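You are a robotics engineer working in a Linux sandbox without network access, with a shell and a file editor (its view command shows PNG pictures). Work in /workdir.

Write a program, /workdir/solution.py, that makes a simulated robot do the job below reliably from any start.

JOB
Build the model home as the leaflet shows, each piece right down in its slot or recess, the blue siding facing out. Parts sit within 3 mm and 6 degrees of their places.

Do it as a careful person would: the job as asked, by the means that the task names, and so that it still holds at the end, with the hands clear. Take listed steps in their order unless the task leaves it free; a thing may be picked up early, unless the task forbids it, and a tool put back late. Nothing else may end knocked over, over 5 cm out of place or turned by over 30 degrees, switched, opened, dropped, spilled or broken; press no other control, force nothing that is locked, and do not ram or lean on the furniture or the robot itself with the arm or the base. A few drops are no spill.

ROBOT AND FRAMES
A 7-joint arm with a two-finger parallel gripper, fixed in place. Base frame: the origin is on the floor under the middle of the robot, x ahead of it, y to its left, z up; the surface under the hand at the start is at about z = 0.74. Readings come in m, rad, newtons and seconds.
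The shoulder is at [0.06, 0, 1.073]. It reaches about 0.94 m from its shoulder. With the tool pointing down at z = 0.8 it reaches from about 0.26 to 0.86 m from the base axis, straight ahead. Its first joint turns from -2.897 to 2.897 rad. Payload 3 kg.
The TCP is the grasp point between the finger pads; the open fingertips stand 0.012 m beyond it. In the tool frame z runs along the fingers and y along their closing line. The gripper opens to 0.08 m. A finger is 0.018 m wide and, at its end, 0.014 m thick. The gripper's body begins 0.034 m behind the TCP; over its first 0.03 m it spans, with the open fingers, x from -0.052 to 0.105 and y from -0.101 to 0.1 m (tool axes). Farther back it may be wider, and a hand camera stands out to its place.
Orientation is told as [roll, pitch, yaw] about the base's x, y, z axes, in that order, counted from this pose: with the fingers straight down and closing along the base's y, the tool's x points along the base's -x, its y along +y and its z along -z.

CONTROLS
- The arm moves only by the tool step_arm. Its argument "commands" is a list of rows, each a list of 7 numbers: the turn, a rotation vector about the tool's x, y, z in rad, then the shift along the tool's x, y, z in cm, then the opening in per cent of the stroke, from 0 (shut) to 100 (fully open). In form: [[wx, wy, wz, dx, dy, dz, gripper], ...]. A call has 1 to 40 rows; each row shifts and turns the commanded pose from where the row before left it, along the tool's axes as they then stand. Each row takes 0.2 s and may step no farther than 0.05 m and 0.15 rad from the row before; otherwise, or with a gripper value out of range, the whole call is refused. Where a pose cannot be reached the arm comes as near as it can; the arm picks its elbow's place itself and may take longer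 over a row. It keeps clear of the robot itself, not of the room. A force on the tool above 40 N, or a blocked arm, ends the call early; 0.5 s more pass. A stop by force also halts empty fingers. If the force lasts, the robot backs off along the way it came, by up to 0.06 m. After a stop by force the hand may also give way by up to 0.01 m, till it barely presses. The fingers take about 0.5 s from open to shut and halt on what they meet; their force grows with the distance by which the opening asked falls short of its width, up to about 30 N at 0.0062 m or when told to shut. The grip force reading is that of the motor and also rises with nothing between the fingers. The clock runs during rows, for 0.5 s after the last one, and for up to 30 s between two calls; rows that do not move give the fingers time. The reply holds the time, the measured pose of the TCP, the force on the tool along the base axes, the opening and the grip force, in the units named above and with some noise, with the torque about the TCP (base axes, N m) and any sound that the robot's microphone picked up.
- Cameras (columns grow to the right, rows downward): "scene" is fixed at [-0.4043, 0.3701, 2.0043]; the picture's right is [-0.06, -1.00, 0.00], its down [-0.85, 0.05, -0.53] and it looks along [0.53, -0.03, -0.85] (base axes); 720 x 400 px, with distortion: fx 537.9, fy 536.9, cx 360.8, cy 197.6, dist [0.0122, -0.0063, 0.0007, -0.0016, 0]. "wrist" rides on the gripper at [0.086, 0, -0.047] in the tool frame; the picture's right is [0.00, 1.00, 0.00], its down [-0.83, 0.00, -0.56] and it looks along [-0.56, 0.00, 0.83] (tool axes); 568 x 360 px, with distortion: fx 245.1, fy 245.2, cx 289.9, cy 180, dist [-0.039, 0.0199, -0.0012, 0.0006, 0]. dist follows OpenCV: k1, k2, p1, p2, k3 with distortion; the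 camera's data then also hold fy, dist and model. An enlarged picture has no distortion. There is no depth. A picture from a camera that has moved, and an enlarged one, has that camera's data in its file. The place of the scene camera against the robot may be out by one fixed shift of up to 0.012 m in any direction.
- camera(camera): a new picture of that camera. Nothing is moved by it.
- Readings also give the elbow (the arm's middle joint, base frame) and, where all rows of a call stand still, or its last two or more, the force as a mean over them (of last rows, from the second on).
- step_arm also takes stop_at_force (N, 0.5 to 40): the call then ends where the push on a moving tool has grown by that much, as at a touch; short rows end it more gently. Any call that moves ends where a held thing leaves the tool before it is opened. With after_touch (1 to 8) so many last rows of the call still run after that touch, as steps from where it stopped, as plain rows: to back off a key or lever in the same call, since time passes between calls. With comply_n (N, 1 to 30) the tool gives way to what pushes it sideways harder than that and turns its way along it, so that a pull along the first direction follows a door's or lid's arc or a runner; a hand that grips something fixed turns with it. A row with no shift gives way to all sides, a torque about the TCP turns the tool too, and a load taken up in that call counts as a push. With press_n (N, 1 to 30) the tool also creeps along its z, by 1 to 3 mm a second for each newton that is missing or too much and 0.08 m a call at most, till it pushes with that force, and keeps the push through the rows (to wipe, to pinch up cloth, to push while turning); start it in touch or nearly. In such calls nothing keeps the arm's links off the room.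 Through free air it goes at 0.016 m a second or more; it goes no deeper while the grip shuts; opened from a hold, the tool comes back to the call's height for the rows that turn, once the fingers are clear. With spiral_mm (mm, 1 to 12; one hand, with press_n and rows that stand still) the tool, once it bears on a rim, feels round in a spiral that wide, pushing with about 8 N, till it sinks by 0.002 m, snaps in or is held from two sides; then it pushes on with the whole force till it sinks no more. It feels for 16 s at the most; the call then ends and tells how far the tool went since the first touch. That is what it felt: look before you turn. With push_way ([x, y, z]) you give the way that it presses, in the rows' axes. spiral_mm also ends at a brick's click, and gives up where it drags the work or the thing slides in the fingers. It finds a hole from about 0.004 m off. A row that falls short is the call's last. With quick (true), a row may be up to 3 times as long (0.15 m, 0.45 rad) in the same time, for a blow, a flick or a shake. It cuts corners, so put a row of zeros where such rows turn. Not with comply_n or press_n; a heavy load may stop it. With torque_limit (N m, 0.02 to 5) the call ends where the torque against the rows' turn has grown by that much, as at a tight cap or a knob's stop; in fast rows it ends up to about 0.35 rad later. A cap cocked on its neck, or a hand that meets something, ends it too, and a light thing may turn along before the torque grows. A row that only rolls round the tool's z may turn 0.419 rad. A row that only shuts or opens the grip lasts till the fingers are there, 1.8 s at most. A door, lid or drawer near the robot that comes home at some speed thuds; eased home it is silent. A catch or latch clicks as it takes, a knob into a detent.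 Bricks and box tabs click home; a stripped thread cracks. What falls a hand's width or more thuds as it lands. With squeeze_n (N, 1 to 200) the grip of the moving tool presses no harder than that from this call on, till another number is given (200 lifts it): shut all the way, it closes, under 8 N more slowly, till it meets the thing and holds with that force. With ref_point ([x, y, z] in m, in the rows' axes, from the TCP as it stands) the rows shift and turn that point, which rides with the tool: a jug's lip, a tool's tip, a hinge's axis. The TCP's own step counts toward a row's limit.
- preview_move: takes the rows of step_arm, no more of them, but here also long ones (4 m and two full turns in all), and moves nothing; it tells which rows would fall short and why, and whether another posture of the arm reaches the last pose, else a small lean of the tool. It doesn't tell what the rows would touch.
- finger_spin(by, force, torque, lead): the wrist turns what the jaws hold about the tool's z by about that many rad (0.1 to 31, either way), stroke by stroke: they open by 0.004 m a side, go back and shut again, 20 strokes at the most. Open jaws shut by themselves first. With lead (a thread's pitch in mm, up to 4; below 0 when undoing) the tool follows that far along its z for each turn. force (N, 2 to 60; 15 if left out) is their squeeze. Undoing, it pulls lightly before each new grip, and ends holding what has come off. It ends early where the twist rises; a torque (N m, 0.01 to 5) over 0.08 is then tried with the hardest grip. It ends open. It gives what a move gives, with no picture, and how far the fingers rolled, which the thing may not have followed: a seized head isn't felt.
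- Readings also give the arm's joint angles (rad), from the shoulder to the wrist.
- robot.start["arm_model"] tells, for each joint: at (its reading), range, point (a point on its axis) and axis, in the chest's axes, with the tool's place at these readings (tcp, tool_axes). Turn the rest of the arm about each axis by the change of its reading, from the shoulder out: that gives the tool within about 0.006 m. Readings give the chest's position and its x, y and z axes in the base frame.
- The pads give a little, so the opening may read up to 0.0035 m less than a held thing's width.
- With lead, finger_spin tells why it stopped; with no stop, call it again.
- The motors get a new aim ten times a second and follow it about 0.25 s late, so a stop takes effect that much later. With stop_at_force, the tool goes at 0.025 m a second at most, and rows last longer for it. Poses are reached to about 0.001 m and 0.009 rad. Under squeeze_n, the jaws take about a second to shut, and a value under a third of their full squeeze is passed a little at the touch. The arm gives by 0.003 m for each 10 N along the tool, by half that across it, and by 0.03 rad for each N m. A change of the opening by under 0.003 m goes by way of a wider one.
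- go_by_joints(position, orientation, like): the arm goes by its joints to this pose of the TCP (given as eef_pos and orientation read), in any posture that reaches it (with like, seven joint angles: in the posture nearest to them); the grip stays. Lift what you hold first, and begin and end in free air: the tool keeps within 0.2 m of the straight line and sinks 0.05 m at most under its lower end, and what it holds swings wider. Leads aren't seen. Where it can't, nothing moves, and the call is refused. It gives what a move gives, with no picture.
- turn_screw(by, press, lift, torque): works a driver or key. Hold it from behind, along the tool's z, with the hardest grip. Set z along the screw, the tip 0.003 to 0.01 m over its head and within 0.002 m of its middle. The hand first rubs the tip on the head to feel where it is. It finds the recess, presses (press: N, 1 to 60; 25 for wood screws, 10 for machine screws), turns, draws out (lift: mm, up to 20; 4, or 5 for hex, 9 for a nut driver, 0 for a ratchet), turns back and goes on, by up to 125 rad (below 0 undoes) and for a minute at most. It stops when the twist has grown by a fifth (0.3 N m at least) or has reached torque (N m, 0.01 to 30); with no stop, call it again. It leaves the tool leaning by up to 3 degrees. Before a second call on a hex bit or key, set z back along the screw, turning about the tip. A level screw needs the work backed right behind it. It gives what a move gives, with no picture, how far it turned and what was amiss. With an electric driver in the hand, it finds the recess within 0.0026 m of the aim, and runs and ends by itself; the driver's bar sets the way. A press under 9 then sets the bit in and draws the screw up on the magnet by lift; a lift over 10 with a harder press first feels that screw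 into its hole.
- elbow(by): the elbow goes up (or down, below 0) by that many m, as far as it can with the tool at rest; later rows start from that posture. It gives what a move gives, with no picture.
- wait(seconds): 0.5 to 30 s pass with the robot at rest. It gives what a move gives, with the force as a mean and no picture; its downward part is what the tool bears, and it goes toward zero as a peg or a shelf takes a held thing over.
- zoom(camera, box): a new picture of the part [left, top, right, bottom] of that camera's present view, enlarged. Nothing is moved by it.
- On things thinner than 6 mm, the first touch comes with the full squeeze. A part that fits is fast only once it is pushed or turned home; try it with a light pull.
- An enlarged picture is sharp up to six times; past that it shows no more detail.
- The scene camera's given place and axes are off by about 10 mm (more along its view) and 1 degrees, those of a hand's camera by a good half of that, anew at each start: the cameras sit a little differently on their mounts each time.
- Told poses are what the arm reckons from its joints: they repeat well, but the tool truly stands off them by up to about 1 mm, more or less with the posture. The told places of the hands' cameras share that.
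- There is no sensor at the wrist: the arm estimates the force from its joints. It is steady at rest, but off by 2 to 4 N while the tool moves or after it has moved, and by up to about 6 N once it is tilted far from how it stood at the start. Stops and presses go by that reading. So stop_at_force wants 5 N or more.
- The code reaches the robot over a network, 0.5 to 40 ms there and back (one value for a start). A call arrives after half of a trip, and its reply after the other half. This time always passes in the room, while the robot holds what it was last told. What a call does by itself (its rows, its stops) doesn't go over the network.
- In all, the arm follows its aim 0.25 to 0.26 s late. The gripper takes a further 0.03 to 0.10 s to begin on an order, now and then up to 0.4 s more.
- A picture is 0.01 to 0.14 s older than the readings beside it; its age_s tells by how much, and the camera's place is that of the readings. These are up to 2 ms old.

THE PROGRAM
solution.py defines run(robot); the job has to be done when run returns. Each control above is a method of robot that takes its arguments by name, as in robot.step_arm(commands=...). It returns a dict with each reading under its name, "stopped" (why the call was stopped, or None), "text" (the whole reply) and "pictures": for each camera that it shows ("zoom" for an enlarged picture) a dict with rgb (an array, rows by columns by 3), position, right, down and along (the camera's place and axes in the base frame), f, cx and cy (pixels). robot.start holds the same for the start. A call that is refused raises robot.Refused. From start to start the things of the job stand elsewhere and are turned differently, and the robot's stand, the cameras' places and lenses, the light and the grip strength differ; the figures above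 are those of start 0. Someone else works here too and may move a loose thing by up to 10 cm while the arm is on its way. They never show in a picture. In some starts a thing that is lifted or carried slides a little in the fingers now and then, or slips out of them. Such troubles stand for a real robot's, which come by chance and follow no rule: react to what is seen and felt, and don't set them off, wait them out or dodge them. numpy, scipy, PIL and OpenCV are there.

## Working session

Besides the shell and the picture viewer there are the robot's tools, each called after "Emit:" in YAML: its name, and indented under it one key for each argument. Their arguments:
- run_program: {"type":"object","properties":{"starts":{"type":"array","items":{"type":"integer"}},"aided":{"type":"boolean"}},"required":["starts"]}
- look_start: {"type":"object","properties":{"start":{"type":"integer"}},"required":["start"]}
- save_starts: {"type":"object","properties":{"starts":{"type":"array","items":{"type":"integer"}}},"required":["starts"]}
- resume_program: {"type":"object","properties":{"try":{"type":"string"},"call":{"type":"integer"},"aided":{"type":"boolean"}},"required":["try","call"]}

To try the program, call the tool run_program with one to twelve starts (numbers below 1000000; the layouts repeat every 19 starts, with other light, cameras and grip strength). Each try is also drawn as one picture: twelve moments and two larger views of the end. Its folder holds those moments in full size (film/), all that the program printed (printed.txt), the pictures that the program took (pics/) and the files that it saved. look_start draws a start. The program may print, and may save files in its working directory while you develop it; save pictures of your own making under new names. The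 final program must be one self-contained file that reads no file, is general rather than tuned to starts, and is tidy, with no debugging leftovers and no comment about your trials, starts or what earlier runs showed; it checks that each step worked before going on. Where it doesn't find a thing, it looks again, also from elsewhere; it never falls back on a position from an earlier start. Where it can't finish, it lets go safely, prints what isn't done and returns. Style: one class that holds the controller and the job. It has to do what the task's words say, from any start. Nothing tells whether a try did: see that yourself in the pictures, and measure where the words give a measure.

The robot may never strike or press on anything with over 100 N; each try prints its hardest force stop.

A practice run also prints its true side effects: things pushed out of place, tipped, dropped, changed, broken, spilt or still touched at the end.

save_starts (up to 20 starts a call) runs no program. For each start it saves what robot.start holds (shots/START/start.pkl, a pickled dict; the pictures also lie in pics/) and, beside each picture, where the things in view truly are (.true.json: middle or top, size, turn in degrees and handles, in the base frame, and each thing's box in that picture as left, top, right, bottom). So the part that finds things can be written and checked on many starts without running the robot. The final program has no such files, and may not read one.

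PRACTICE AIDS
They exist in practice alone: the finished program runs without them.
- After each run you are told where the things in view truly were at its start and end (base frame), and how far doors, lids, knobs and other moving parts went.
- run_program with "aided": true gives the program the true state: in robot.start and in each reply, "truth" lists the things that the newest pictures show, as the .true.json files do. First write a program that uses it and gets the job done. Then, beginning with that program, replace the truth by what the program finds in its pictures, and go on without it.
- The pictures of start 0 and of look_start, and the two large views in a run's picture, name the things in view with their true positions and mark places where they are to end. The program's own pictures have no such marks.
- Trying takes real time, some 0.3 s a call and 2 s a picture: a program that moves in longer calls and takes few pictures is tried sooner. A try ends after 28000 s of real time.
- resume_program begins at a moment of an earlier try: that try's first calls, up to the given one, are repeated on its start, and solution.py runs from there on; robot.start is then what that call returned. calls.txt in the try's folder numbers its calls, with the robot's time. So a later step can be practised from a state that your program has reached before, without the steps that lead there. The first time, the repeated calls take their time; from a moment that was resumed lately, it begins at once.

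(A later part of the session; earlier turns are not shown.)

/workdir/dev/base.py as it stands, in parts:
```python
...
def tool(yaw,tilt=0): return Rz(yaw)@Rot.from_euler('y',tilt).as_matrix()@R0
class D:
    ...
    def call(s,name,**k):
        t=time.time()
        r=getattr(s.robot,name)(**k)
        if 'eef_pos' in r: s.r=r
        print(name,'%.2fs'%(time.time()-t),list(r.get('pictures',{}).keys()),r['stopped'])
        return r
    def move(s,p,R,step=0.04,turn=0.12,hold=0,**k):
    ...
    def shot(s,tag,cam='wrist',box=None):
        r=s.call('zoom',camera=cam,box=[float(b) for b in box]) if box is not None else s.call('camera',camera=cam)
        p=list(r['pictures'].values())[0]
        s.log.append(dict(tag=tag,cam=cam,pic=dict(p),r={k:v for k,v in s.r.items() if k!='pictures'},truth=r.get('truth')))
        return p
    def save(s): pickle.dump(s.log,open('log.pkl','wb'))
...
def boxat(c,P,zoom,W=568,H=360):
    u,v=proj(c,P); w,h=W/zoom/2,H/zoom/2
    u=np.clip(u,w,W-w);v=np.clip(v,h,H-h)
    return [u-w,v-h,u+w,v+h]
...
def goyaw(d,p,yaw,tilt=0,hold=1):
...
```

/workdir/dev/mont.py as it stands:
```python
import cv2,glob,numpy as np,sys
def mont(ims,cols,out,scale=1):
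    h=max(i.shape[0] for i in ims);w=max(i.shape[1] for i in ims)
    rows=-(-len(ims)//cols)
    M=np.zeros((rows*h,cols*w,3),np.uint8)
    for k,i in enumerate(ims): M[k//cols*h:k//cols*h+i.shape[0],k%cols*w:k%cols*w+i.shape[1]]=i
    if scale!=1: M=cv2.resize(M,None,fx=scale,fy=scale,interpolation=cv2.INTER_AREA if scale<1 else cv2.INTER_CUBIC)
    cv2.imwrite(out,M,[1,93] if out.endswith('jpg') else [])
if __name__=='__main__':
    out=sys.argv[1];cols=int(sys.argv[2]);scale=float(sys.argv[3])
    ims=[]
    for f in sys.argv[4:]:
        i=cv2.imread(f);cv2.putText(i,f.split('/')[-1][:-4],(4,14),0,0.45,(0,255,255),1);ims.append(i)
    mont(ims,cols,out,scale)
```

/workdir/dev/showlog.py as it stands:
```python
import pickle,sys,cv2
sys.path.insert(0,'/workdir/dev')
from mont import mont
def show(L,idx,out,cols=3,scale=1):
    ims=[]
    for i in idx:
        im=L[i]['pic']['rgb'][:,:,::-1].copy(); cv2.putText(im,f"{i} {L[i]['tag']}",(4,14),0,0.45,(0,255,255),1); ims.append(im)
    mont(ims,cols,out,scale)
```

View /workdir/dev/a.jpg

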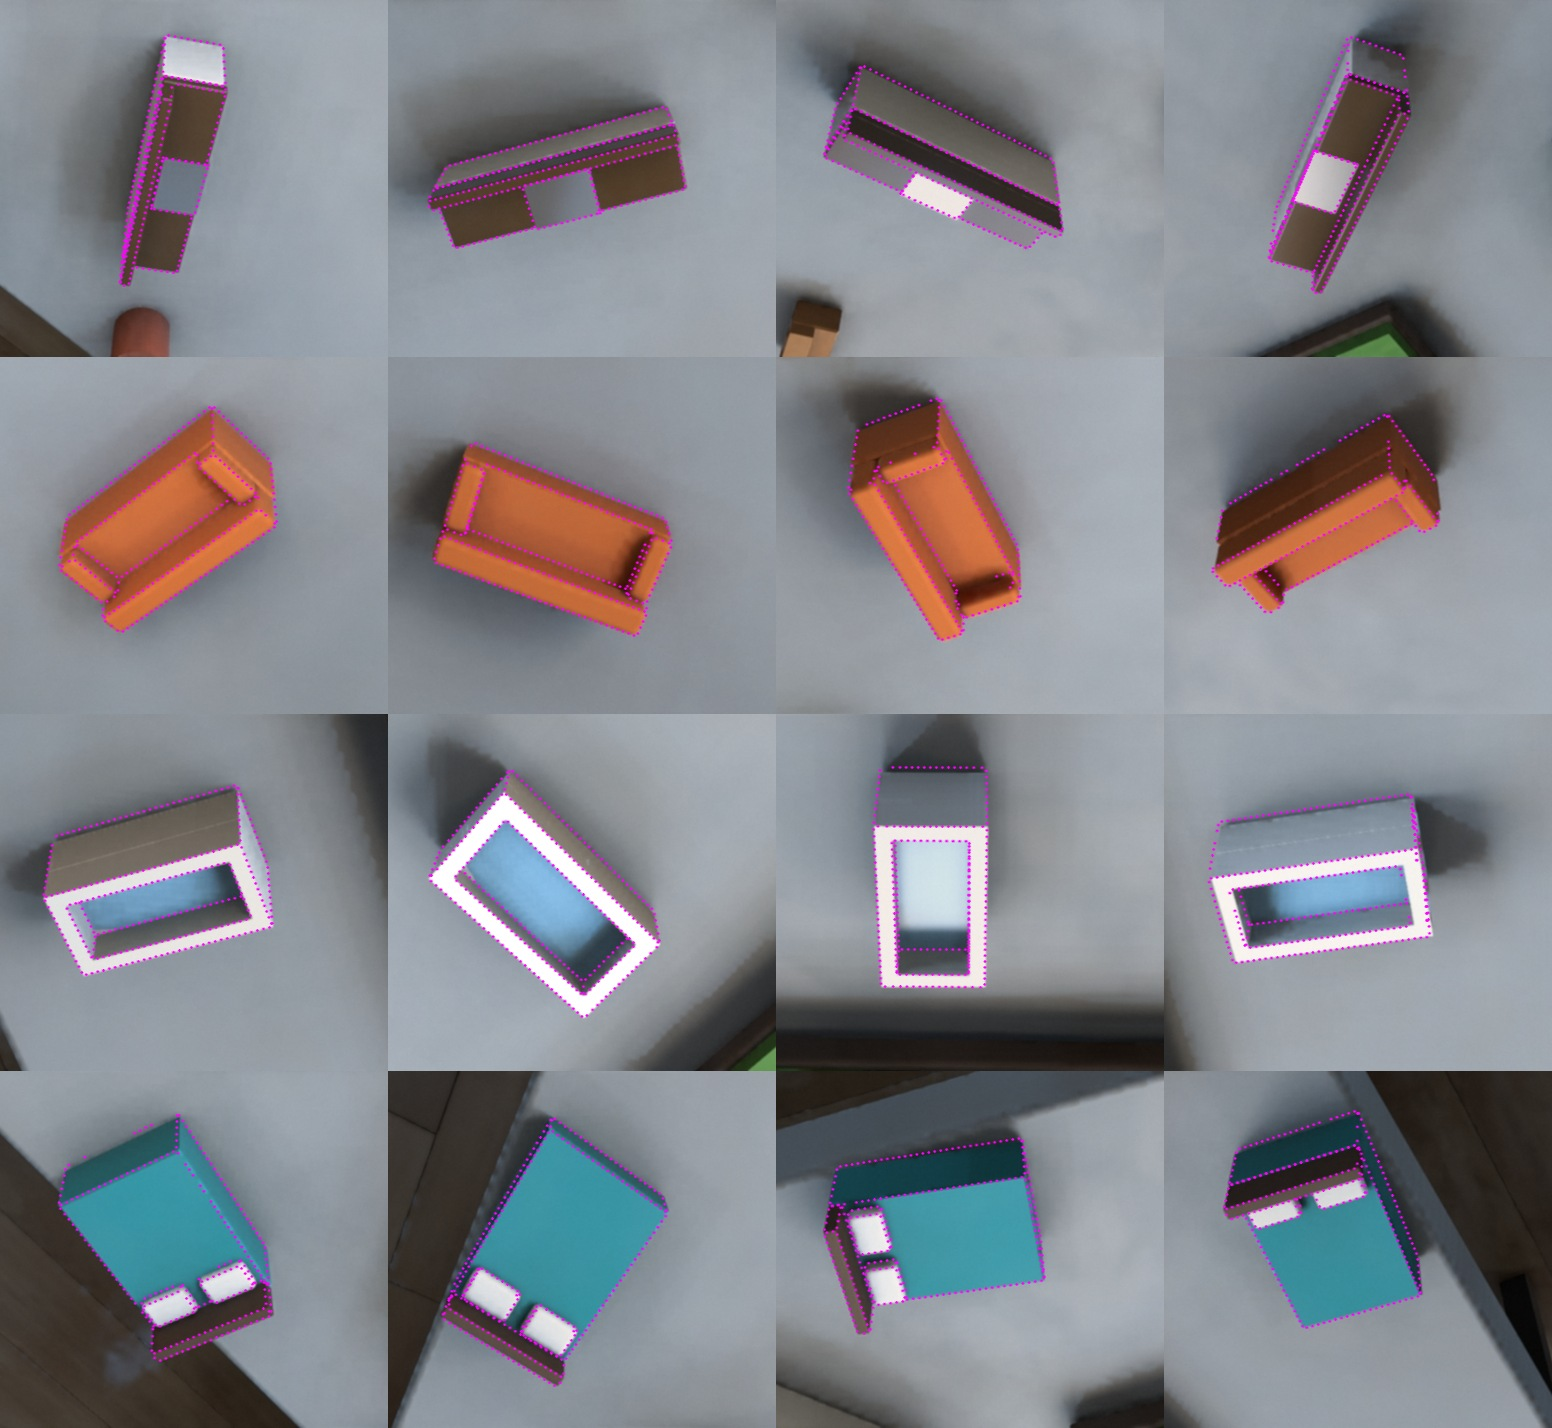

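View /workdir/dev/b.jpg

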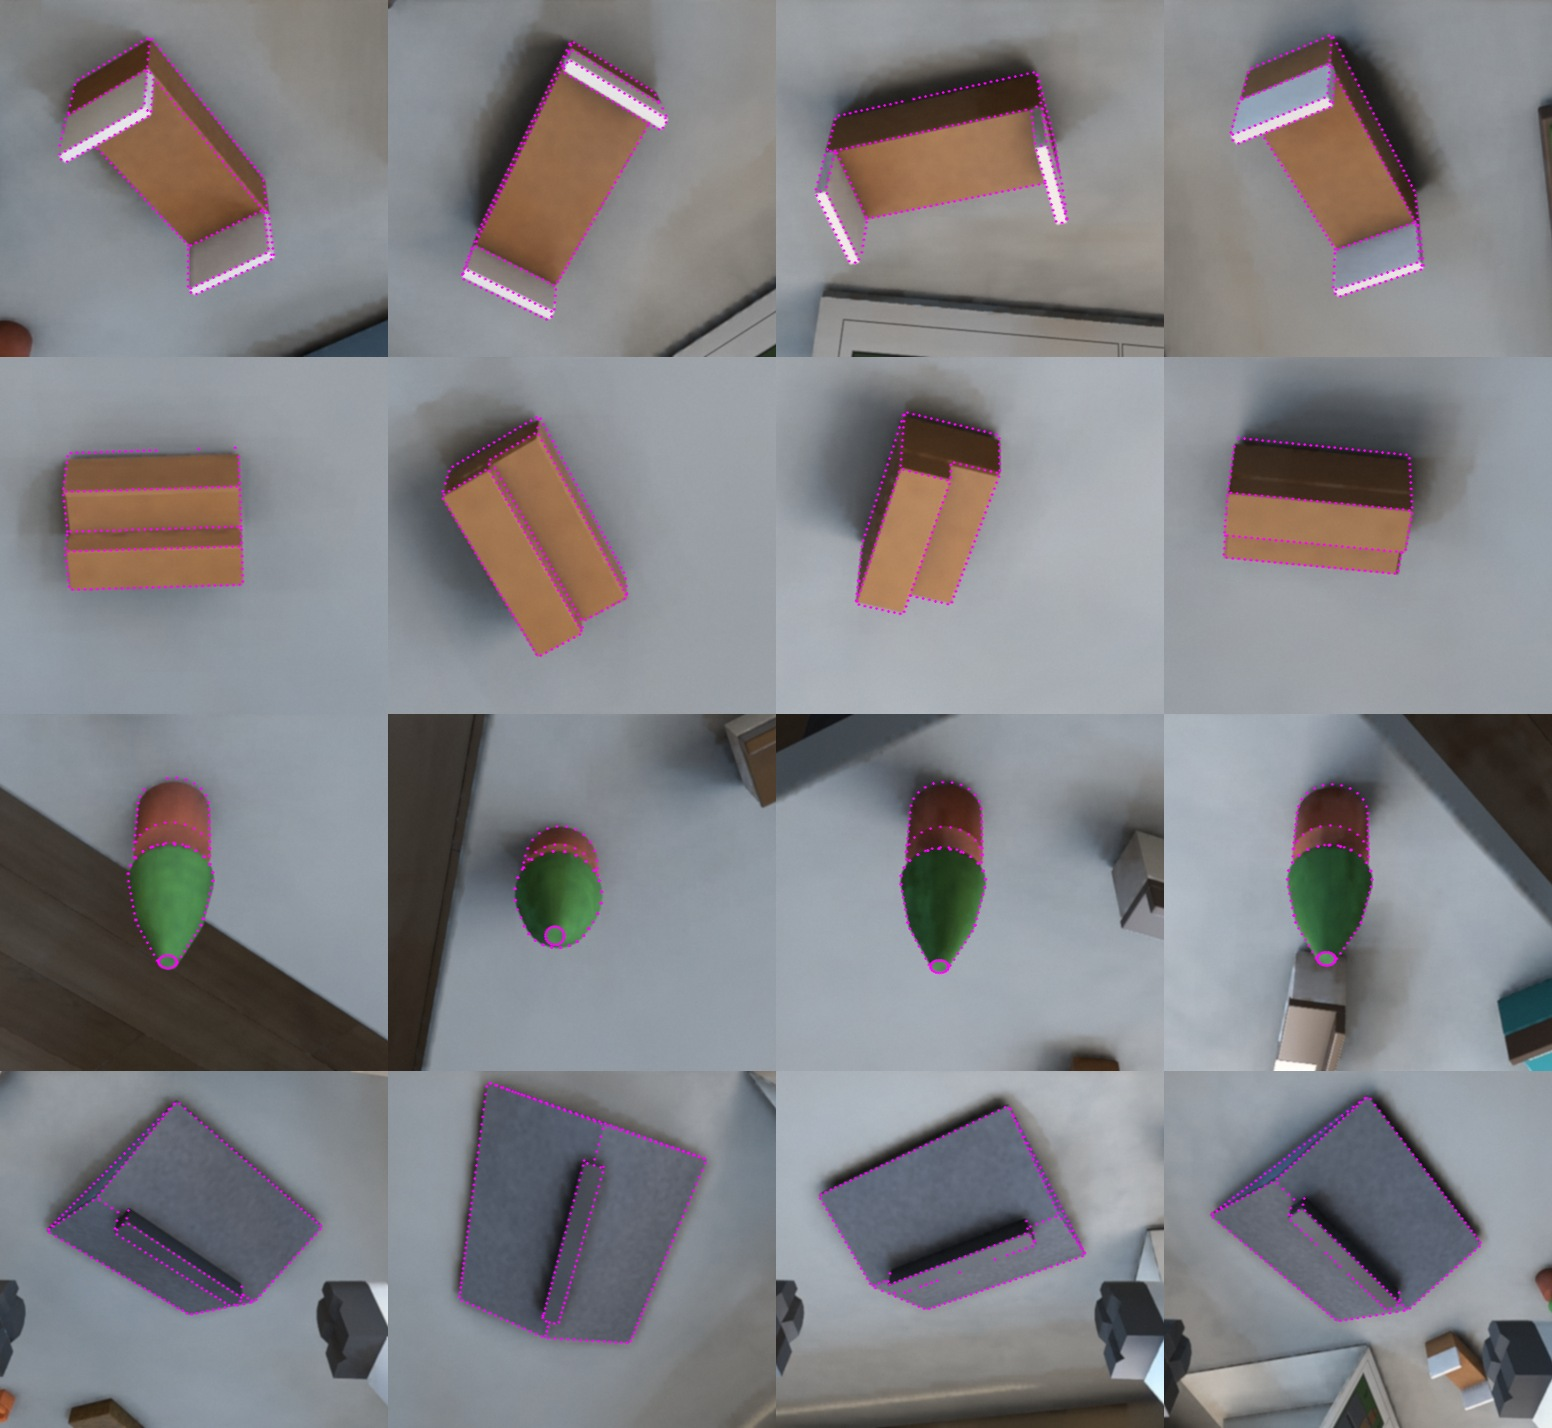

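```bash
cd /workdir; cat dev/base.py > solution.py; cat >> solution.py <<'EOF'
def run(robot):
    d=D(robot)
    T=robot.start['truth']
    sc=robot.start['pictures']['scene']
    def st(tag,r,p0=None): print(tag,r['time'],np.round(1000*(np.array(r['eef_pos'])-P0),1),r['orientation'],r['joint angles'],r['force'],r['width'])
    P0=np.array([0.42,0.3,0.92])
    goyaw(d,P0,0.0,hold=0)
    for i in range(3): st('wait',robot.wait(seconds=0.5))
    r=robot.camera(camera='wrist');print(r.keys())
    for i in range(3): st('zero',robot.step_arm(commands=[[0,0,0,0,0,0,100]]))
    for i in range(5): st('y+.2',robot.step_arm(commands=[[0,0,0,0,0.02,0,100]]))
    for i in range(5): st('y-.2',robot.step_arm(commands=[[0,0,0,0,-0.02,0,100]]))
    for i in range(4): st('x+.2',robot.step_arm(commands=[[0,0,0,0.02,0,0,100]]))
    for i in range(6): st('rz+.002',robot.step_arm(commands=[[0,0,0.002,0,0,0,100]]))
    for i in range(6): st('rz-.002',robot.step_arm(commands=[[0,0,-0.002,0,0,0,100]]))
    for i in range(5): st('ry+.002',robot.step_arm(commands=[[0,0.002,0,0,0,0,100]]))
    for i in range(2):
        st('down',robot.step_arm(commands=[[0,0,0,0,0,2,100]]*2))
        st('wait',robot.wait(seconds=0.5))
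        st('up',robot.step_arm(commands=[[0,0,0,0,0,-2,100]]*2))
    st('down slow',robot.step_arm(commands=[[0,0,0,0,0,1,100]]*2,stop_at_force=5))
    d.r=robot.wait(seconds=0.5)
    for name,k in [('model door wall',0),('model partition',0),('model end wall',0),('model roof',0)]:
        t=[t for t in T if t['name']==name][k]
        P=np.array(t['centre']);yaw=np.radians(t['yaw']);top=t['foot_top_z'][1]
        h=np.arctan2(P[1],P[0]); yaw=h+(yaw-h+np.pi/2)%np.pi-np.pi/2
        zg=top-(0.010 if 'roof' not in name else -0.002)
        d.g=35
        goyaw(d,np.array([P[0],P[1],0.88]),yaw)
        d.move(np.array([P[0],P[1],zg]),tool(yaw),step=0.02,hold=1)
        d.shot('pre')
        d.g=0
        r=d.move(np.array([P[0],P[1],zg]),tool(yaw),hold=3);print(r['text'])
        r=d.move(np.array([P[0],P[1],zg+0.08]),tool(yaw),step=0.01);print(r['text'])
        d.shot('held',box=[0,0,568,360])
        Q=np.array([0.5,0.0,0.98]);
        d.move(np.array([P[0],P[1],0.98]),tool(yaw))
        goyaw(d,Q,0.0)
        if 'roof' in name:
            for e in ([0,-1.2,0],[1.2,0,0]):
                Rr=Rot.from_rotvec(e).as_matrix()@tool(0)
                d.move(Q,Rr)
                d.shot('show','scene',boxat(sc,Q+Rr[:,2]*0.03,3,720,400))
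                d.move(Q,tool(0))
        else:
            d.shot('show','scene',boxat(sc,Q+[0,0,-0.02],4 if 'door' not in name else 3,720,400))
        goyaw(d,np.array([P[0],P[1],0.98]),yaw)
        d.move(np.array([P[0],P[1],zg+0.03]),tool(yaw))
        r=d.move(np.array([P[0],P[1],zg-0.002]),tool(yaw),step=0.003,stop_at_force=6);print(r['text'])
        d.g=35
        d.move(np.array(r['eef_pos']),tool(yaw),hold=2)
        d.move(np.array([P[0],P[1],0.9]),tool(yaw))
    d.save()
EOF
```

```text
(no output)
```

Emit:
run_program:
  starts: [8]
  aided: true

```text
start 8: the program ran to its end; ended at 140 s after 108 calls; force stops 0; side effects: none; picture: runs/007_start8/film.png
truly, at the start (base frame, m): model plot middle [0.333, 0.351, 0.754], turned 133.0 degrees; model door wall middle [0.215, 0.546, 0.78], turned 51.0 degrees; model window wall middle [0.182, 0.573, 0.78], turned 51.0 degrees; model end wall middle [0.07, 0.567, 0.78], turned 51.0 degrees; model end wall middle [0.164, 0.684, 0.78], turned 51.0 degrees; model partition middle [0.102, 0.541, 0.78], turned 51.0 degrees; model partition middle [0.196, 0.657, 0.78], turned 51.0 degrees; model kitchen counter middle [0.419, 0.074, 0.756], turned -13.0 degrees; model sofa middle [0.586, 0.172, 0.752], turned 139.0 degrees; model bathtub middle [0.238, 0.25, 0.749], turned 151.0 degrees; model bed middle [0.502, 0.159, 0.753], turned -74.0 degrees; model porch middle [0.563, -0.076, 0.758], turned -39.0 degrees; model steps middle [0.602, 0.32, 0.748], turned 38.0 degrees; model tree middle [0.638, 0.027, 0.769], turned -138.0 degrees; model tree middle [0.564, 0.009, 0.769], turned -31.0 degrees; model roof middle [0.683, 0.248, 0.763], turned 60.0 degrees
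truly, at the end (base frame, m): model plot middle [0.333, 0.351, 0.754], turned 133.0 degrees; model door wall middle [0.215, 0.547, 0.78], turned 51.0 degrees; model window wall middle [0.182, 0.573, 0.78], turned 51.0 degrees; model end wall middle [0.069, 0.567, 0.78], turned 51.0 degrees; model end wall middle [0.164, 0.684, 0.78], turned 51.0 degrees; model partition middle [0.102, 0.541, 0.78], turned 51.0 degrees; model partition middle [0.196, 0.657, 0.78], turned 51.0 degrees; model kitchen counter middle [0.419, 0.074, 0.756], turned -13.0 degrees; model sofa middle [0.586, 0.172, 0.752], turned 139.0 degrees; model bathtub middle [0.238, 0.25, 0.749], turned 151.0 degrees; model bed middle [0.502, 0.159, 0.753], turned -74.0 degrees; model porch middle [0.563, -0.076, 0.758], turned -39.0 degrees; model steps middle [0.602, 0.32, 0.748], turned 38.0 degrees; model tree middle [0.638, 0.027, 0.769], turned -138.0 degrees; model tree middle [0.564, 0.009, 0.769], turned -31.0 degrees; model roof middle [0.683, 0.248, 0.763], turned 60.0 degrees
.491]
chest position: [0.0001, 0.0, 1.0731]
chest axes: [[1.0, 0.0, -0.0001], [0.0, 1.0, 0.0], [0.0001, 0.0, 1.0]]
zoom 0.76s ['zoom'] None
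step_arm 1.75s [] None
  err [-0.8  0.   0.7] [ 0.0007 -0.0027 -0.0022] [0.41, 0.452, -0.037, 1.679, 0.019, 1.009, -0.679] [-0.7, 1.1, -0.9] 115.4
step_arm 3.39s [] None
  err [ 1.6 -1.3 -0.9] [-0.002 -0.     0.008] [0.236, -0.188, -0.241, 2.539, -0.065, 0.787, 0.037] [-1.1, 0.4, -2.3] 117.9
step_arm 7.62s [] None
  err [ 1.  -0.5 -0.1] [-0.0014 -0.005  -0.0037] [-1.121, -1.11, 1.513, 2.862, 2.861, 0.744, -1.81] [-0.7, 3.1, -2.5] 123.0
zoom 1.05s ['zoom'] None
step_arm 3.75s [] None
  err [-1.3 -0.6  0.2] [0.    0.003 0.   ] [-1.344, -0.726, 1.3, 2.484, 0.819, 1.068, -0.604] [0.5, 1.4, -1.4] 125.8
step_arm 4.34s [] None
  err [0.1 0.1 0. ] [0.003 0.002 0.004] [-1.557, 0.33, 1.19, 2.374, 0.836, 1.297, -0.834] [3.2, 0.0, 3.0] 128.5
zoom 1.06s ['zoom'] None
step_arm 3.82s [] None
  err [ 0.   0.4 -0.1] [-0.003 -0.002 -0.002] [-1.358, -0.764, 1.314, 2.48, 0.852, 1.087, -0.621] [0.7, 1.4, -0.4] 131.2
step_arm 3.53s [] None
  err [ 0.5  0.5 -0.2] [ 0.0036  0.0002 -0.0002] [-1.908, -0.799, 2.028, 1.627, 0.763, 1.208, -1.096] [-1.1, 0.6, 0.1] 133.7
step_arm 2.82s [] None
  err [-0.1 -0.8 -0.6] [-0.0063 -0.001  -0.0002] [-2.004, -1.021, 2.215, 1.653, 0.951, 0.984, -1.18] [-0.8, 0.7, -1.1] 135.2
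step_arm 3.85s [] stopped in row 11: the force on the tool changed by as much as was asked; the commanded pose now lies on the row's line, as far along as the tool got
  err [0.9 0.6 3.4] [ 0.0043 -0.0025  0.0018] [-2.03, -1.063, 2.253, 1.634, 0.991, 0.949, -1.197] [-3.0, 1.0, 1.7] 138.2
time: 138.2
eef_pos: [0.6839, 0.2486, 0.7884]
orientation: [0.0, -0.005, 1.049]
force: [-3.0, 1.0, 1.7]
torque: [-0.05, -0.08, 0.08]
width: 0.0116
finger_force: 26.4
joint angles: [-2.03, -1.063, 2.253, 1.634, 0.991, 0.949, -1.197]
elbow: [0.251, 0.2421, 1.1811]
joints allow a turn about the tool's z of: [3.316, -2.793]
chest position: [-0.0, 0.0, 1.0731]
chest axes: [[1.0, 0.0, 0.0], [0.0, 1.0, 0.0], [0.0, 0.0, 1.0]]
stopped in row 11: the force on the tool changed by as much as was asked; the commanded pose now lies on the row's line, as far along as the tool got
step_arm 1.07s [] None
  err [-0.4 -0.3  0. ] [0.0018 0.0071 0.0018] [-2.032, -1.065, 2.251, 1.628, 0.984, 0.962, -1.194] [-1.9, 0.3, 0.8] 139.3
step_arm 0.83s [] None
  err [-0.7  0.3 -0.2] [-0.0035 -0.0061  0.0018] [-1.929, -0.906, 2.098, 1.676, 0.869, 1.087, -1.148] [-1.5, 0.6, -0.3] 140.4
```

```bash
cd /workdir; grep -v -e '^step_arm' -e '^zoom' -e chest -e elbow -e 'joints allow' runs/007_start8/printed.txt | cut -c1-190 | head -85; python3 -c "
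import sys;sys.path.insert(0,'dev')
from showlog import *
L=pickle.load(open('runs/007_start8/log.pkl','rb'))
show(L,[1,2,4,5,7,8,10,11,12],'dev/a.jpg',3,0.9)
"
```

```text
  err [0.7 0.  0.3] [-0.     0.004  0.002] [0.806, 0.016, -0.113, 2.491, 0.007, 0.637, 0.688] [-0.5, 2.3, 1.3] 1.7
wait 2.7 [0.3 0.4 0.5] [-0.002, 0.002, 0.002] [0.808, 0.016, -0.112, 2.491, 0.002, 0.637, 0.693] [-0.4, 1.9, 1.2] 0.08
wait 3.7 [0.3 0.4 0.5] [-0.002, 0.002, 0.0] [0.808, 0.016, -0.112, 2.491, 0.003, 0.637, 0.693] [-0.5, 2.1, 1.2] 0.08
wait 4.7 [0.3 0.4 0.4] [-0.002, 0.002, 0.0] [0.808, 0.016, -0.112, 2.491, 0.003, 0.637, 0.693] [-0.5, 1.9, 1.1] 0.08
dict_keys(['stopped', 'text', 'taken', 'truth', 'pictures'])
zero 5.5 [0.3 0.4 0.4] [-0.002, 0.002, 0.0] [0.808, 0.016, -0.112, 2.491, 0.003, 0.637, 0.693] [-0.5, 2.1, 1.4] 0.08
zero 6.2 [0.3 0.4 0.5] [-0.002, 0.002, 0.0] [0.808, 0.016, -0.112, 2.491, 0.003, 0.637, 0.693] [-0.6, 2.0, 1.5] 0.08
zero 6.9 [0.3 0.4 0.4] [-0.002, 0.002, 0.002] [0.808, 0.016, -0.112, 2.491, 0.003, 0.637, 0.693] [-0.7, 2.1, 1.5] 0.08
y+.2 7.6 [0.3 0.4 0.5] [-0.002, 0.002, 0.0] [0.808, 0.016, -0.112, 2.491, 0.003, 0.637, 0.693] [-0.5, 2.1, 1.3] 0.08
y+.2 8.3 [0.3 0.4 0.5] [-0.002, 0.002, 0.0] [0.808, 0.016, -0.112, 2.491, 0.003, 0.637, 0.693] [-0.6, 2.1, 1.2] 0.08
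y+.2 9.0 [0.3 0.4 0.5] [-0.002, 0.002, 0.0] [0.808, 0.016, -0.112, 2.491, 0.003, 0.637, 0.693] [-0.8, 2.0, 1.4] 0.08
y+.2 9.7 [0.3 0.4 0.5] [-0.002, 0.002, 0.0] [0.808, 0.016, -0.112, 2.491, 0.003, 0.637, 0.693] [-0.7, 2.1, 1.5] 0.08
y+.2 10.4 [0.2 1.2 0.3] [-0.002, 0.002, 0.002] [0.808, 0.017, -0.112, 2.491, 0.003, 0.637, 0.695] [-0.9, 2.2, 1.2] 0.08
y-.2 11.1 [0.3 1.2 0.3] [-0.002, 0.002, 0.0] [0.808, 0.016, -0.112, 2.491, 0.003, 0.637, 0.695] [-0.8, 2.0, 1.2] 0.08
y-.2 11.8 [0.3 1.2 0.3] [-0.002, 0.002, 0.0] [0.808, 0.016, -0.112, 2.491, 0.003, 0.637, 0.695] [-0.9, 2.0, 1.1] 0.08
y-.2 12.5 [0.5 0.3 0.4] [-0.002, 0.002, 0.0] [0.806, 0.016, -0.112, 2.491, 0.003, 0.637, 0.691] [-0.9, 2.5, 0.6] 0.08
y-.2 13.2 [0.5 0.4 0.4] [-0.002, 0.002, 0.0] [0.806, 0.016, -0.112, 2.491, 0.003, 0.637, 0.693] [-1.0, 2.2, 0.8] 0.08
y-.2 13.9 [0.5 0.4 0.4] [-0.002, 0.002, 0.0] [0.806, 0.016, -0.112, 2.491, 0.003, 0.637, 0.693] [-0.9, 2.3, 0.7] 0.08
x+.2 14.7 [0.5 0.4 0.4] [-0.002, 0.002, 0.0] [0.806, 0.016, -0.112, 2.491, 0.003, 0.637, 0.691] [-1.0, 2.3, 0.7] 0.08
x+.2 15.4 [-0.7 -0.1  0.5] [-0.002, 0.002, 0.0] [0.808, 0.012, -0.112, 2.494, 0.002, 0.637, 0.693] [-1.2, 2.2, 1.0] 0.08
x+.2 16.1 [-0.6 -0.1  0.5] [-0.002, 0.002, 0.0] [0.808, 0.014, -0.112, 2.494, 0.002, 0.637, 0.693] [-1.1, 2.0, 1.0] 0.08
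x+.2 16.8 [-0.6 -0.1  0.5] [-0.002, 0.002, 0.0] [0.808, 0.014, -0.112, 2.494, 0.002, 0.637, 0.693] [-1.1, 1.9, 1.3] 0.08
rz+.002 17.5 [-0.6 -0.1  0.5] [-0.002, 0.002, 0.0] [0.808, 0.014, -0.112, 2.494, 0.002, 0.637, 0.693] [-1.2, 2.3, 1.0] 0.08
rz+.002 18.2 [-0.6 -0.1  0.5] [-0.002, 0.002, 0.0] [0.808, 0.014, -0.112, 2.494, 0.002, 0.637, 0.693] [-1.2, 2.1, 1.0] 0.08
rz+.002 18.9 [-0.6 -0.1  0.5] [-0.002, 0.001, -0.009] [0.806, 0.012, -0.112, 2.494, 0.002, 0.637, 0.702] [-1.5, 1.9, 1.0] 0.08
rz+.002 19.6 [-0.6 -0.1  0.5] [-0.002, 0.001, -0.009] [0.806, 0.014, -0.112, 2.494, 0.002, 0.637, 0.702] [-1.3, 1.9, 1.0] 0.08
rz+.002 20.3 [-0.6 -0.1  0.5] [-0.002, 0.001, -0.009] [0.806, 0.014, -0.112, 2.494, 0.002, 0.637, 0.702] [-1.2, 2.0, 0.5] 0.08
rz+.002 21.0 [-0.6 -0.1  0.5] [-0.002, 0.001, -0.009] [0.806, 0.012, -0.112, 2.494, 0.002, 0.637, 0.702] [-1.4, 2.1, 0.7] 0.08
rz-.002 21.7 [-0.6 -0.1  0.5] [-0.002, 0.001, -0.009] [0.806, 0.012, -0.112, 2.494, 0.002, 0.637, 0.702] [-1.3, 2.0, 0.8] 0.08
rz-.002 22.4 [-0.6 -0.1  0.5] [-0.002, 0.001, -0.009] [0.806, 0.014, -0.112, 2.494, 0.002, 0.637, 0.702] [-1.4, 1.9, 0.9] 0.08
rz-.002 23.1 [-0.6 -0.1  0.5] [-0.002, 0.001, -0.009] [0.806, 0.012, -0.112, 2.494, 0.002, 0.637, 0.702] [-1.4, 2.0, 0.5] 0.08
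rz-.002 23.9 [-0.6 -0.1  0.5] [-0.002, 0.001, -0.009] [0.806, 0.014, -0.112, 2.494, 0.002, 0.637, 0.702] [-1.6, 1.9, 0.4] 0.08
rz-.002 24.6 [-0.6 -0.1  0.5] [-0.002, 0.002, 0.0] [0.806, 0.012, -0.112, 2.494, 0.002, 0.637, 0.693] [-1.6, 2.5, 0.7] 0.08
rz-.002 25.3 [-0.6 -0.1  0.5] [-0.002, 0.002, 0.0] [0.806, 0.012, -0.112, 2.494, 0.002, 0.637, 0.693] [-1.6, 2.4, 0.7] 0.08
ry+.002 26.0 [-0.6 -0.1  0.5] [-0.002, 0.002, 0.0] [0.806, 0.012, -0.112, 2.494, 0.002, 0.637, 0.693] [-1.6, 2.5, 0.6] 0.08
ry+.002 26.7 [-0.6 -0.1  0.5] [-0.002, 0.002, 0.0] [0.806, 0.012, -0.112, 2.494, 0.002, 0.637, 0.693] [-1.7, 2.8, 0.6] 0.08
ry+.002 27.4 [-0.6 -0.1  0.5] [-0.002, 0.002, 0.0] [0.806, 0.012, -0.112, 2.494, 0.002, 0.637, 0.693] [-1.7, 2.4, 0.7] 0.08
ry+.002 28.1 [-0.6 -0.1  0.5] [-0.002, 0.002, 0.0] [0.806, 0.012, -0.112, 2.494, 0.002, 0.637, 0.693] [-1.8, 2.3, 0.5] 0.08
ry+.002 28.8 [-0.4  0.   0.6] [-0.004, 0.01, 0.0] [0.806, 0.016, -0.112, 2.487, 0.009, 0.648, 0.688] [-1.4, 1.9, 0.6] 0.08
down 29.7 [ -1.3  -0.1 -39.6] [-0.004, 0.01, 0.0] [0.801, 0.112, -0.103, 2.503, 0.03, 0.539, 0.674] [-0.3, 1.1, -0.5] 0.08
wait 30.7 [ -1.4  -0.1 -39.9] [-0.004, 0.01, 0.0] [0.801, 0.112, -0.103, 2.503, 0.028, 0.538, 0.674] [0.2, 1.2, -0.5] 0.08
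up 31.6 [-0.9  0.1  0.3] [-0.004, 0.01, 0.0] [0.798, 0.016, -0.101, 2.489, 0.007, 0.648, 0.689] [-0.9, 1.3, -0.7] 0.08
down 32.5 [ -0.9   0.3 -39.7] [-0.004, 0.01, 0.0] [0.791, 0.112, -0.093, 2.501, 0.028, 0.541, 0.675] [0.0, 1.2, 0.5] 0.08
wait 33.5 [ -1.    0.3 -39.6] [-0.004, 0.01, 0.0] [0.792, 0.112, -0.093, 2.501, 0.026, 0.541, 0.675] [0.1, 1.1, -0.2] 0.08
up 34.5 [-0.9  0.3 -0.2] [-0.004, 0.009, 0.0] [0.787, 0.016, -0.093, 2.489, 0.007, 0.646, 0.689] [-1.2, 1.1, -0.1] 0.08
down slow 35.8 [ -0.7   0.4 -20. ] [-0.004, 0.01, 0.0] [0.785, 0.063, -0.089, 2.496, 0.016, 0.593, 0.682] [-2.4, 0.9, -0.1] 0.08
  err [-0.7 -0.4  0.8] [ 0.0023 -0.0019 -0.0001] [1.122, 0.339, 0.173, 2.162, -0.098, 0.646, 0.473] [-1.1, 1.7, 0.1] 39.3
  err [ 0.5  0.2 -0.6] [ 0.0031 -0.0025 -0.0011] [1.141, 0.513, 0.143, 2.143, -0.152, 0.492, 0.51] [-1.0, 0.9, 0.9] 40.8
camera 0.90s ['wrist'] None
  err [-0.4 -0.2  0.4] [0.0003 0.0036 0.0019] [1.134, 0.511, 0.15, 2.143, -0.145, 0.497, 0.501] [-1.4, 1.0, 0.4] 42.1
time: 42.1
eef_pos: [0.2146, 0.5458, 0.8034]
orientation: [0.003, 0.002, 0.892]
force: [-1.4, 1.0, 0.4]
mean force: [-1.12, 0.98, 0.55]
torque: [-0.02, -0.18, 0.04]
width: 0.0058
finger_force: 27.5
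joint angles: [1.134, 0.511, 0.15, 2.143, -0.145, 0.497, 0.501]
  err [ 0.  -0.2  0.2] [-0.0051  0.0016  0.0019] [1.105, 0.339, 0.19, 2.154, -0.101, 0.663, 0.473] [0.1, -0.3, -0.9] 44.2
time: 44.2
eef_pos: [0.215, 0.5458, 0.8832]
orientation: [-0.002, 0.005, 0.892]
force: [0.1, -0.3, -0.9]
torque: [0.1, -0.06, -0.14]
width: 0.0057
finger_force: 26.8
joint angles: [1.105, 0.339, 0.19, 2.154, -0.101, 0.663, 0.473]
  err [ 0.1 -0.5 -0.1] [-0.0016  0.0013  0.0019] [1.077, 0.166, 0.222, 2.108, -0.045, 0.873, 0.435] [-0.4, 1.3, -2.1] 45.3
  err [-2.  -0.9 -1.8] [ 0.009 -0.007 -0.002] [0.454, -0.218, -0.463, 2.555, -0.126, 0.78, 0.093] [-1.1, 2.3, -0.2] 49.4
  err [ 0.5  0.3 -1.4] [-0.0026  0.0047 -0.0031] [1.061, 0.173, 0.237, 2.105, -0.047, 0.873, 0.44] [-0.5, 1.3, -0.3] 53.3
  err [-0.8 -0.4  0.3] [-0.0031 -0.0039  0.0049] [1.134, 0.442, 0.157, 2.152, -0.136, 0.559, 0.496] [-1.1, 0.4, 0.3] 54.6
  err [0.8 0.7 1.5] [ 0.0023 -0.0019 -0.0041] [1.14, 0.513, 0.143, 2.14, -0.15, 0.492, 0.511] [-0.5, 2.4, 1.8] 57.3
time: 57.3
eef_pos: [0.2158, 0.5467, 0.8025]
orientation: [0.0, -0.003, 0.886]
force: [-0.5, 2.4, 1.8]
torque: [0.1, -0.24, 0.06]
width: 0.0058
finger_force: 27.4
joint angles: [1.14, 0.513, 0.143, 2.14, -0.15, 0.492, 0.511]
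  err [ 0.  -0.3 -1.2] [ 0.      0.0064 -0.0031] [1.131, 0.518, 0.15, 2.138, -0.143, 0.496, 0.501] [0.0, 1.8, 0.0] 58.5
  err [ 0.1 -0.3  0.7] [ 0.0008 -0.0006  0.0069] [1.096, 0.302, 0.199, 2.155, -0.093, 0.691, 0.461] [0.6, -0.2, 1.4] 59.6
  err [-0.7  0.8 -1.2] [ 0.      0.     -0.0031] [1.229, 0.293, 0.262, 2.246, -0.131, 0.614, 0.698] [-0.6, 0.9, 0.0] 60.9
  err [0.6 0.  0.4] [ 0.      0.     -0.0011] [1.295, 0.466, 0.18, 2.232, -0.182, 0.457, 0.731] [-0.7, 1.2, 1.3] 62.4
```

View /workdir/dev/a.jpg

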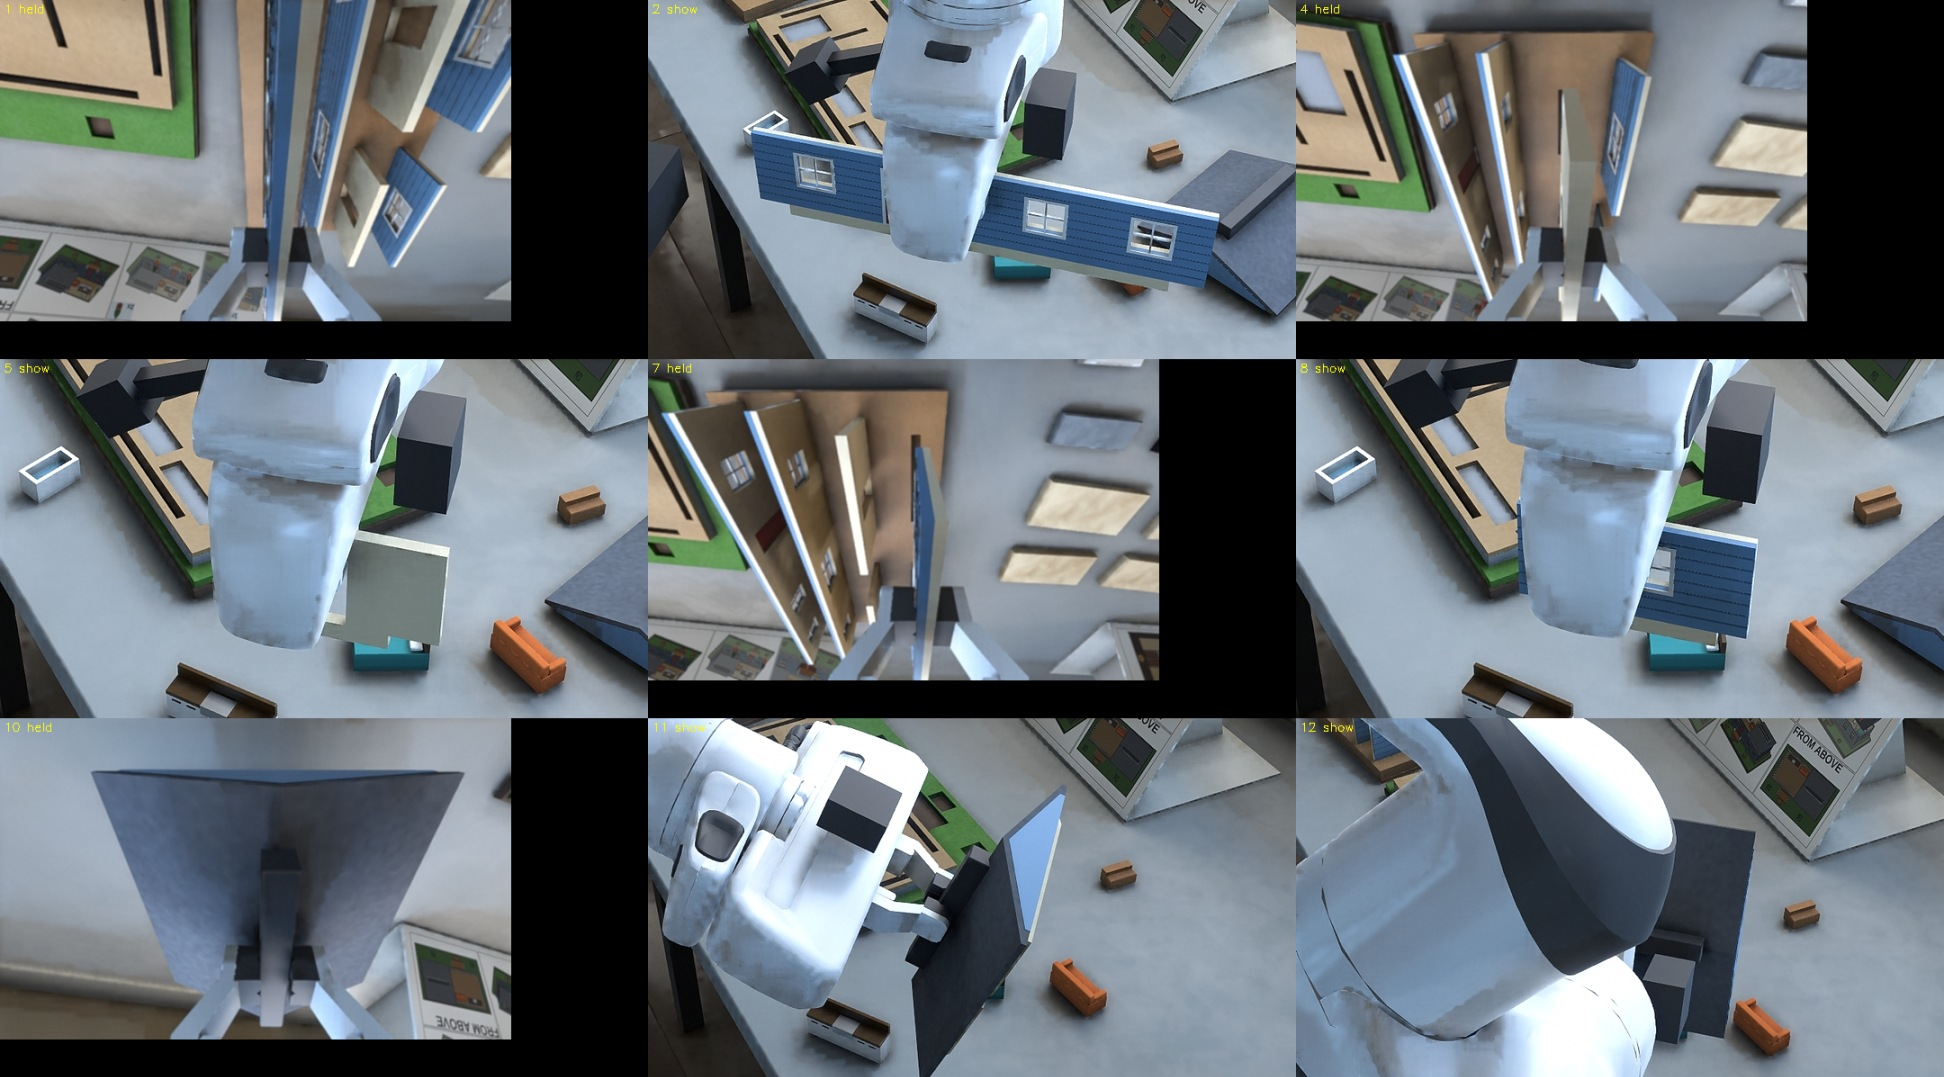

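```bash
cd /workdir; python3 -c "
import sys;sys.path.insert(0,'dev')
from showlog import *
L=pickle.load(open('runs/007_start8/log.pkl','rb'))
def crop(i,x,y,w=160,h=110): return cv2.resize(L[i]['pic']['rgb'][y:y+h,x:x+w,::-1],None,fx=3.5,fy=3.5,interpolation=cv2.INTER_CUBIC)
mont([crop(2,100,170),crop(2,500,240),crop(5,350,240),crop(8,370,230),crop(11,360,80),crop(11,350,190)],3,'dev/a.jpg')
"; grep -A3 -e 'width' runs/007_start8/printed.txt | grep -e width -e finger_f | tr '\n' ' '
```

```text
width: 0.0058 finger_force: 27.5 width: 0.0057 finger_force: 26.8 width: 0.0058 finger_force: 27.4 width: 0.0056 finger_force: 27.3 width: 0.0055 finger_force: 27.0 width: 0.0056 finger_force: 27.0 width: 0.0056 finger_force: 27.1 width: 0.0055 finger_force: 27.1 width: 0.0055 finger_force: 26.8 width: 0.0116 finger_force: 27.0 width: 0.0116 finger_force: 27.0 width: 0.0116 finger_force: 26.4 
```

View /workdir/dev/a.jpg

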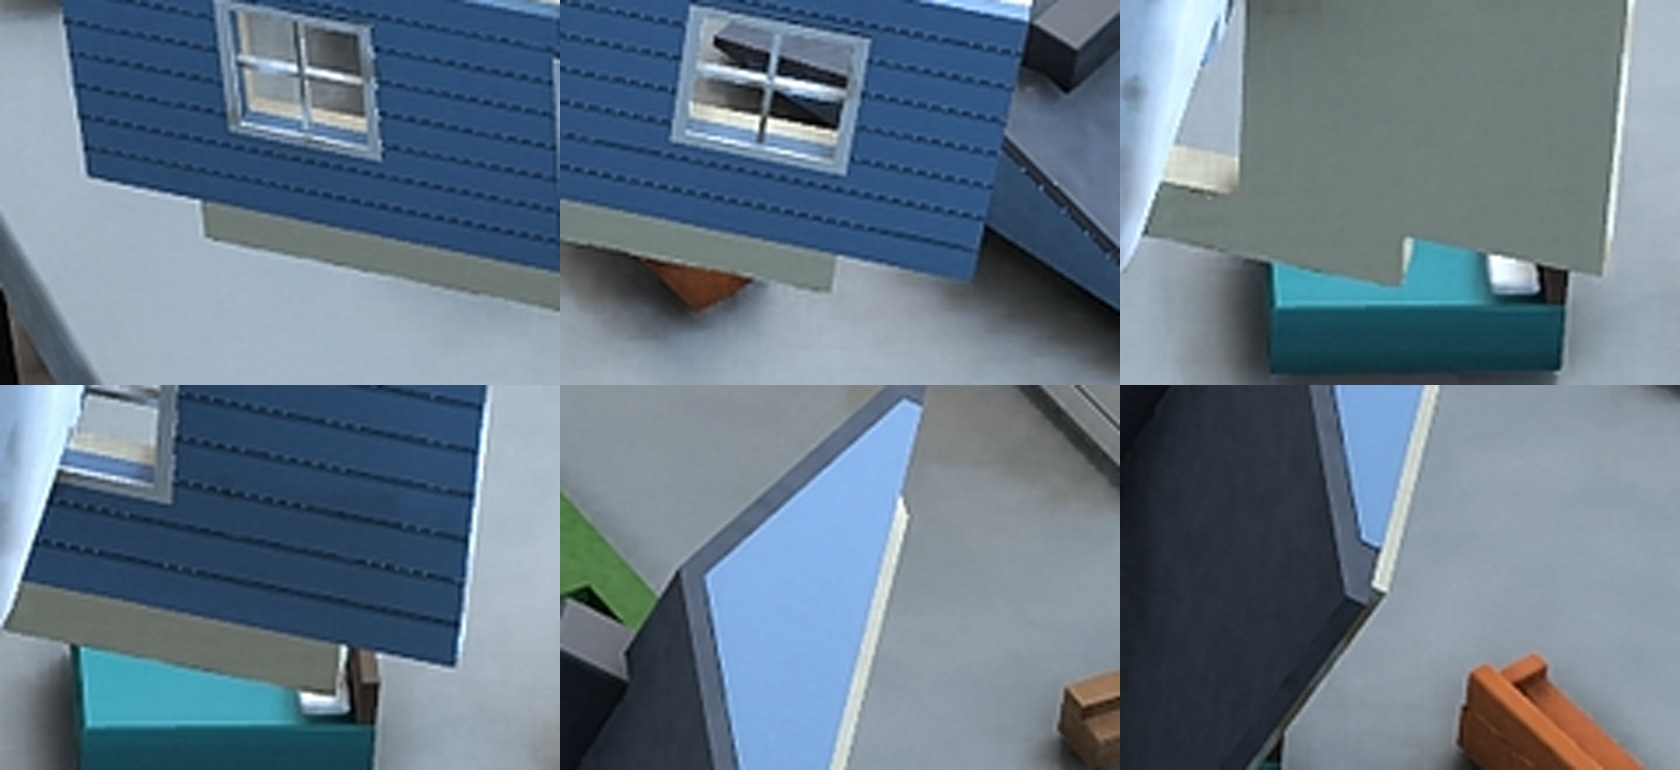

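```bash
cd /workdir; cat dev/base.py > solution.py; cat >> solution.py <<'EOF'
def run(robot):
    d=D(robot)
    T=robot.start['truth']
    sc=robot.start['pictures']['scene']
    for name,k in [('model roof',0),('model end wall',0),('model steps',0),('model tree',0)]:
        t=[t for t in T if t['name']==name][k]
        P=np.array(t['centre']);yaw=np.radians(t['yaw']);top=t['foot_top_z'][1]
        h=np.arctan2(P[1],P[0]); yaw=h+(yaw-h+np.pi/2)%np.pi-np.pi/2
        zg=top-{'model roof':-0.002,'model end wall':0.010,'model steps':-0.002,'model tree':0.027}[name]
        d.g=40
        goyaw(d,np.array([P[0],P[1],0.9]),yaw)
        d.move(np.array([P[0],P[1],zg]),tool(yaw),step=0.02,hold=1)
        d.g=0
        r=d.move(np.array([P[0],P[1],zg]),tool(yaw),hold=3);print(r['width'])
        d.move(np.array([P[0],P[1],1.0]),tool(yaw),step=0.02)
        Q=np.array([0.55,0.05,1.1]);
        goyaw(d,Q,0.0)
        for a in ([-0.6,-1.5] if 'roof' in name else [-0.55,-1.1]):
            Rr=Rot.from_rotvec([a,0,0]).as_matrix()@tool(0)
            d.move(Q,Rr,hold=2)
            d.shot('show','scene',boxat(sc,Q+Rr[:,2]*(0.035 if 'roof' in name or 'wall' in name else 0.01),2.6 if 'roof' in name else 5,720,400))
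            if 'steps' in name: d.shot('hand','scene',boxat(sc,Q-Rr[:,2]*0.06,1.5,720,400))
        d.move(Q,tool(0))
        r=d.call('go_by_joints',position=[float(P[0]),float(P[1]),1.0],orientation=[0,0,float(yaw)],like=[h,0,0,2.2,0,0.8,h-yaw]);print(r['text'])
        d.move(np.array([P[0],P[1],zg+0.02]),tool(yaw))
        r=d.move(np.array([P[0],P[1],zg-0.002]),tool(yaw),step=0.003,stop_at_force=6)
        d.g=40
        d.move(np.array(r['eef_pos']),tool(yaw),hold=2)
        d.move(np.array([P[0],P[1],0.92]),tool(yaw))
    d.save()
EOF
```

```text
(no output)
```

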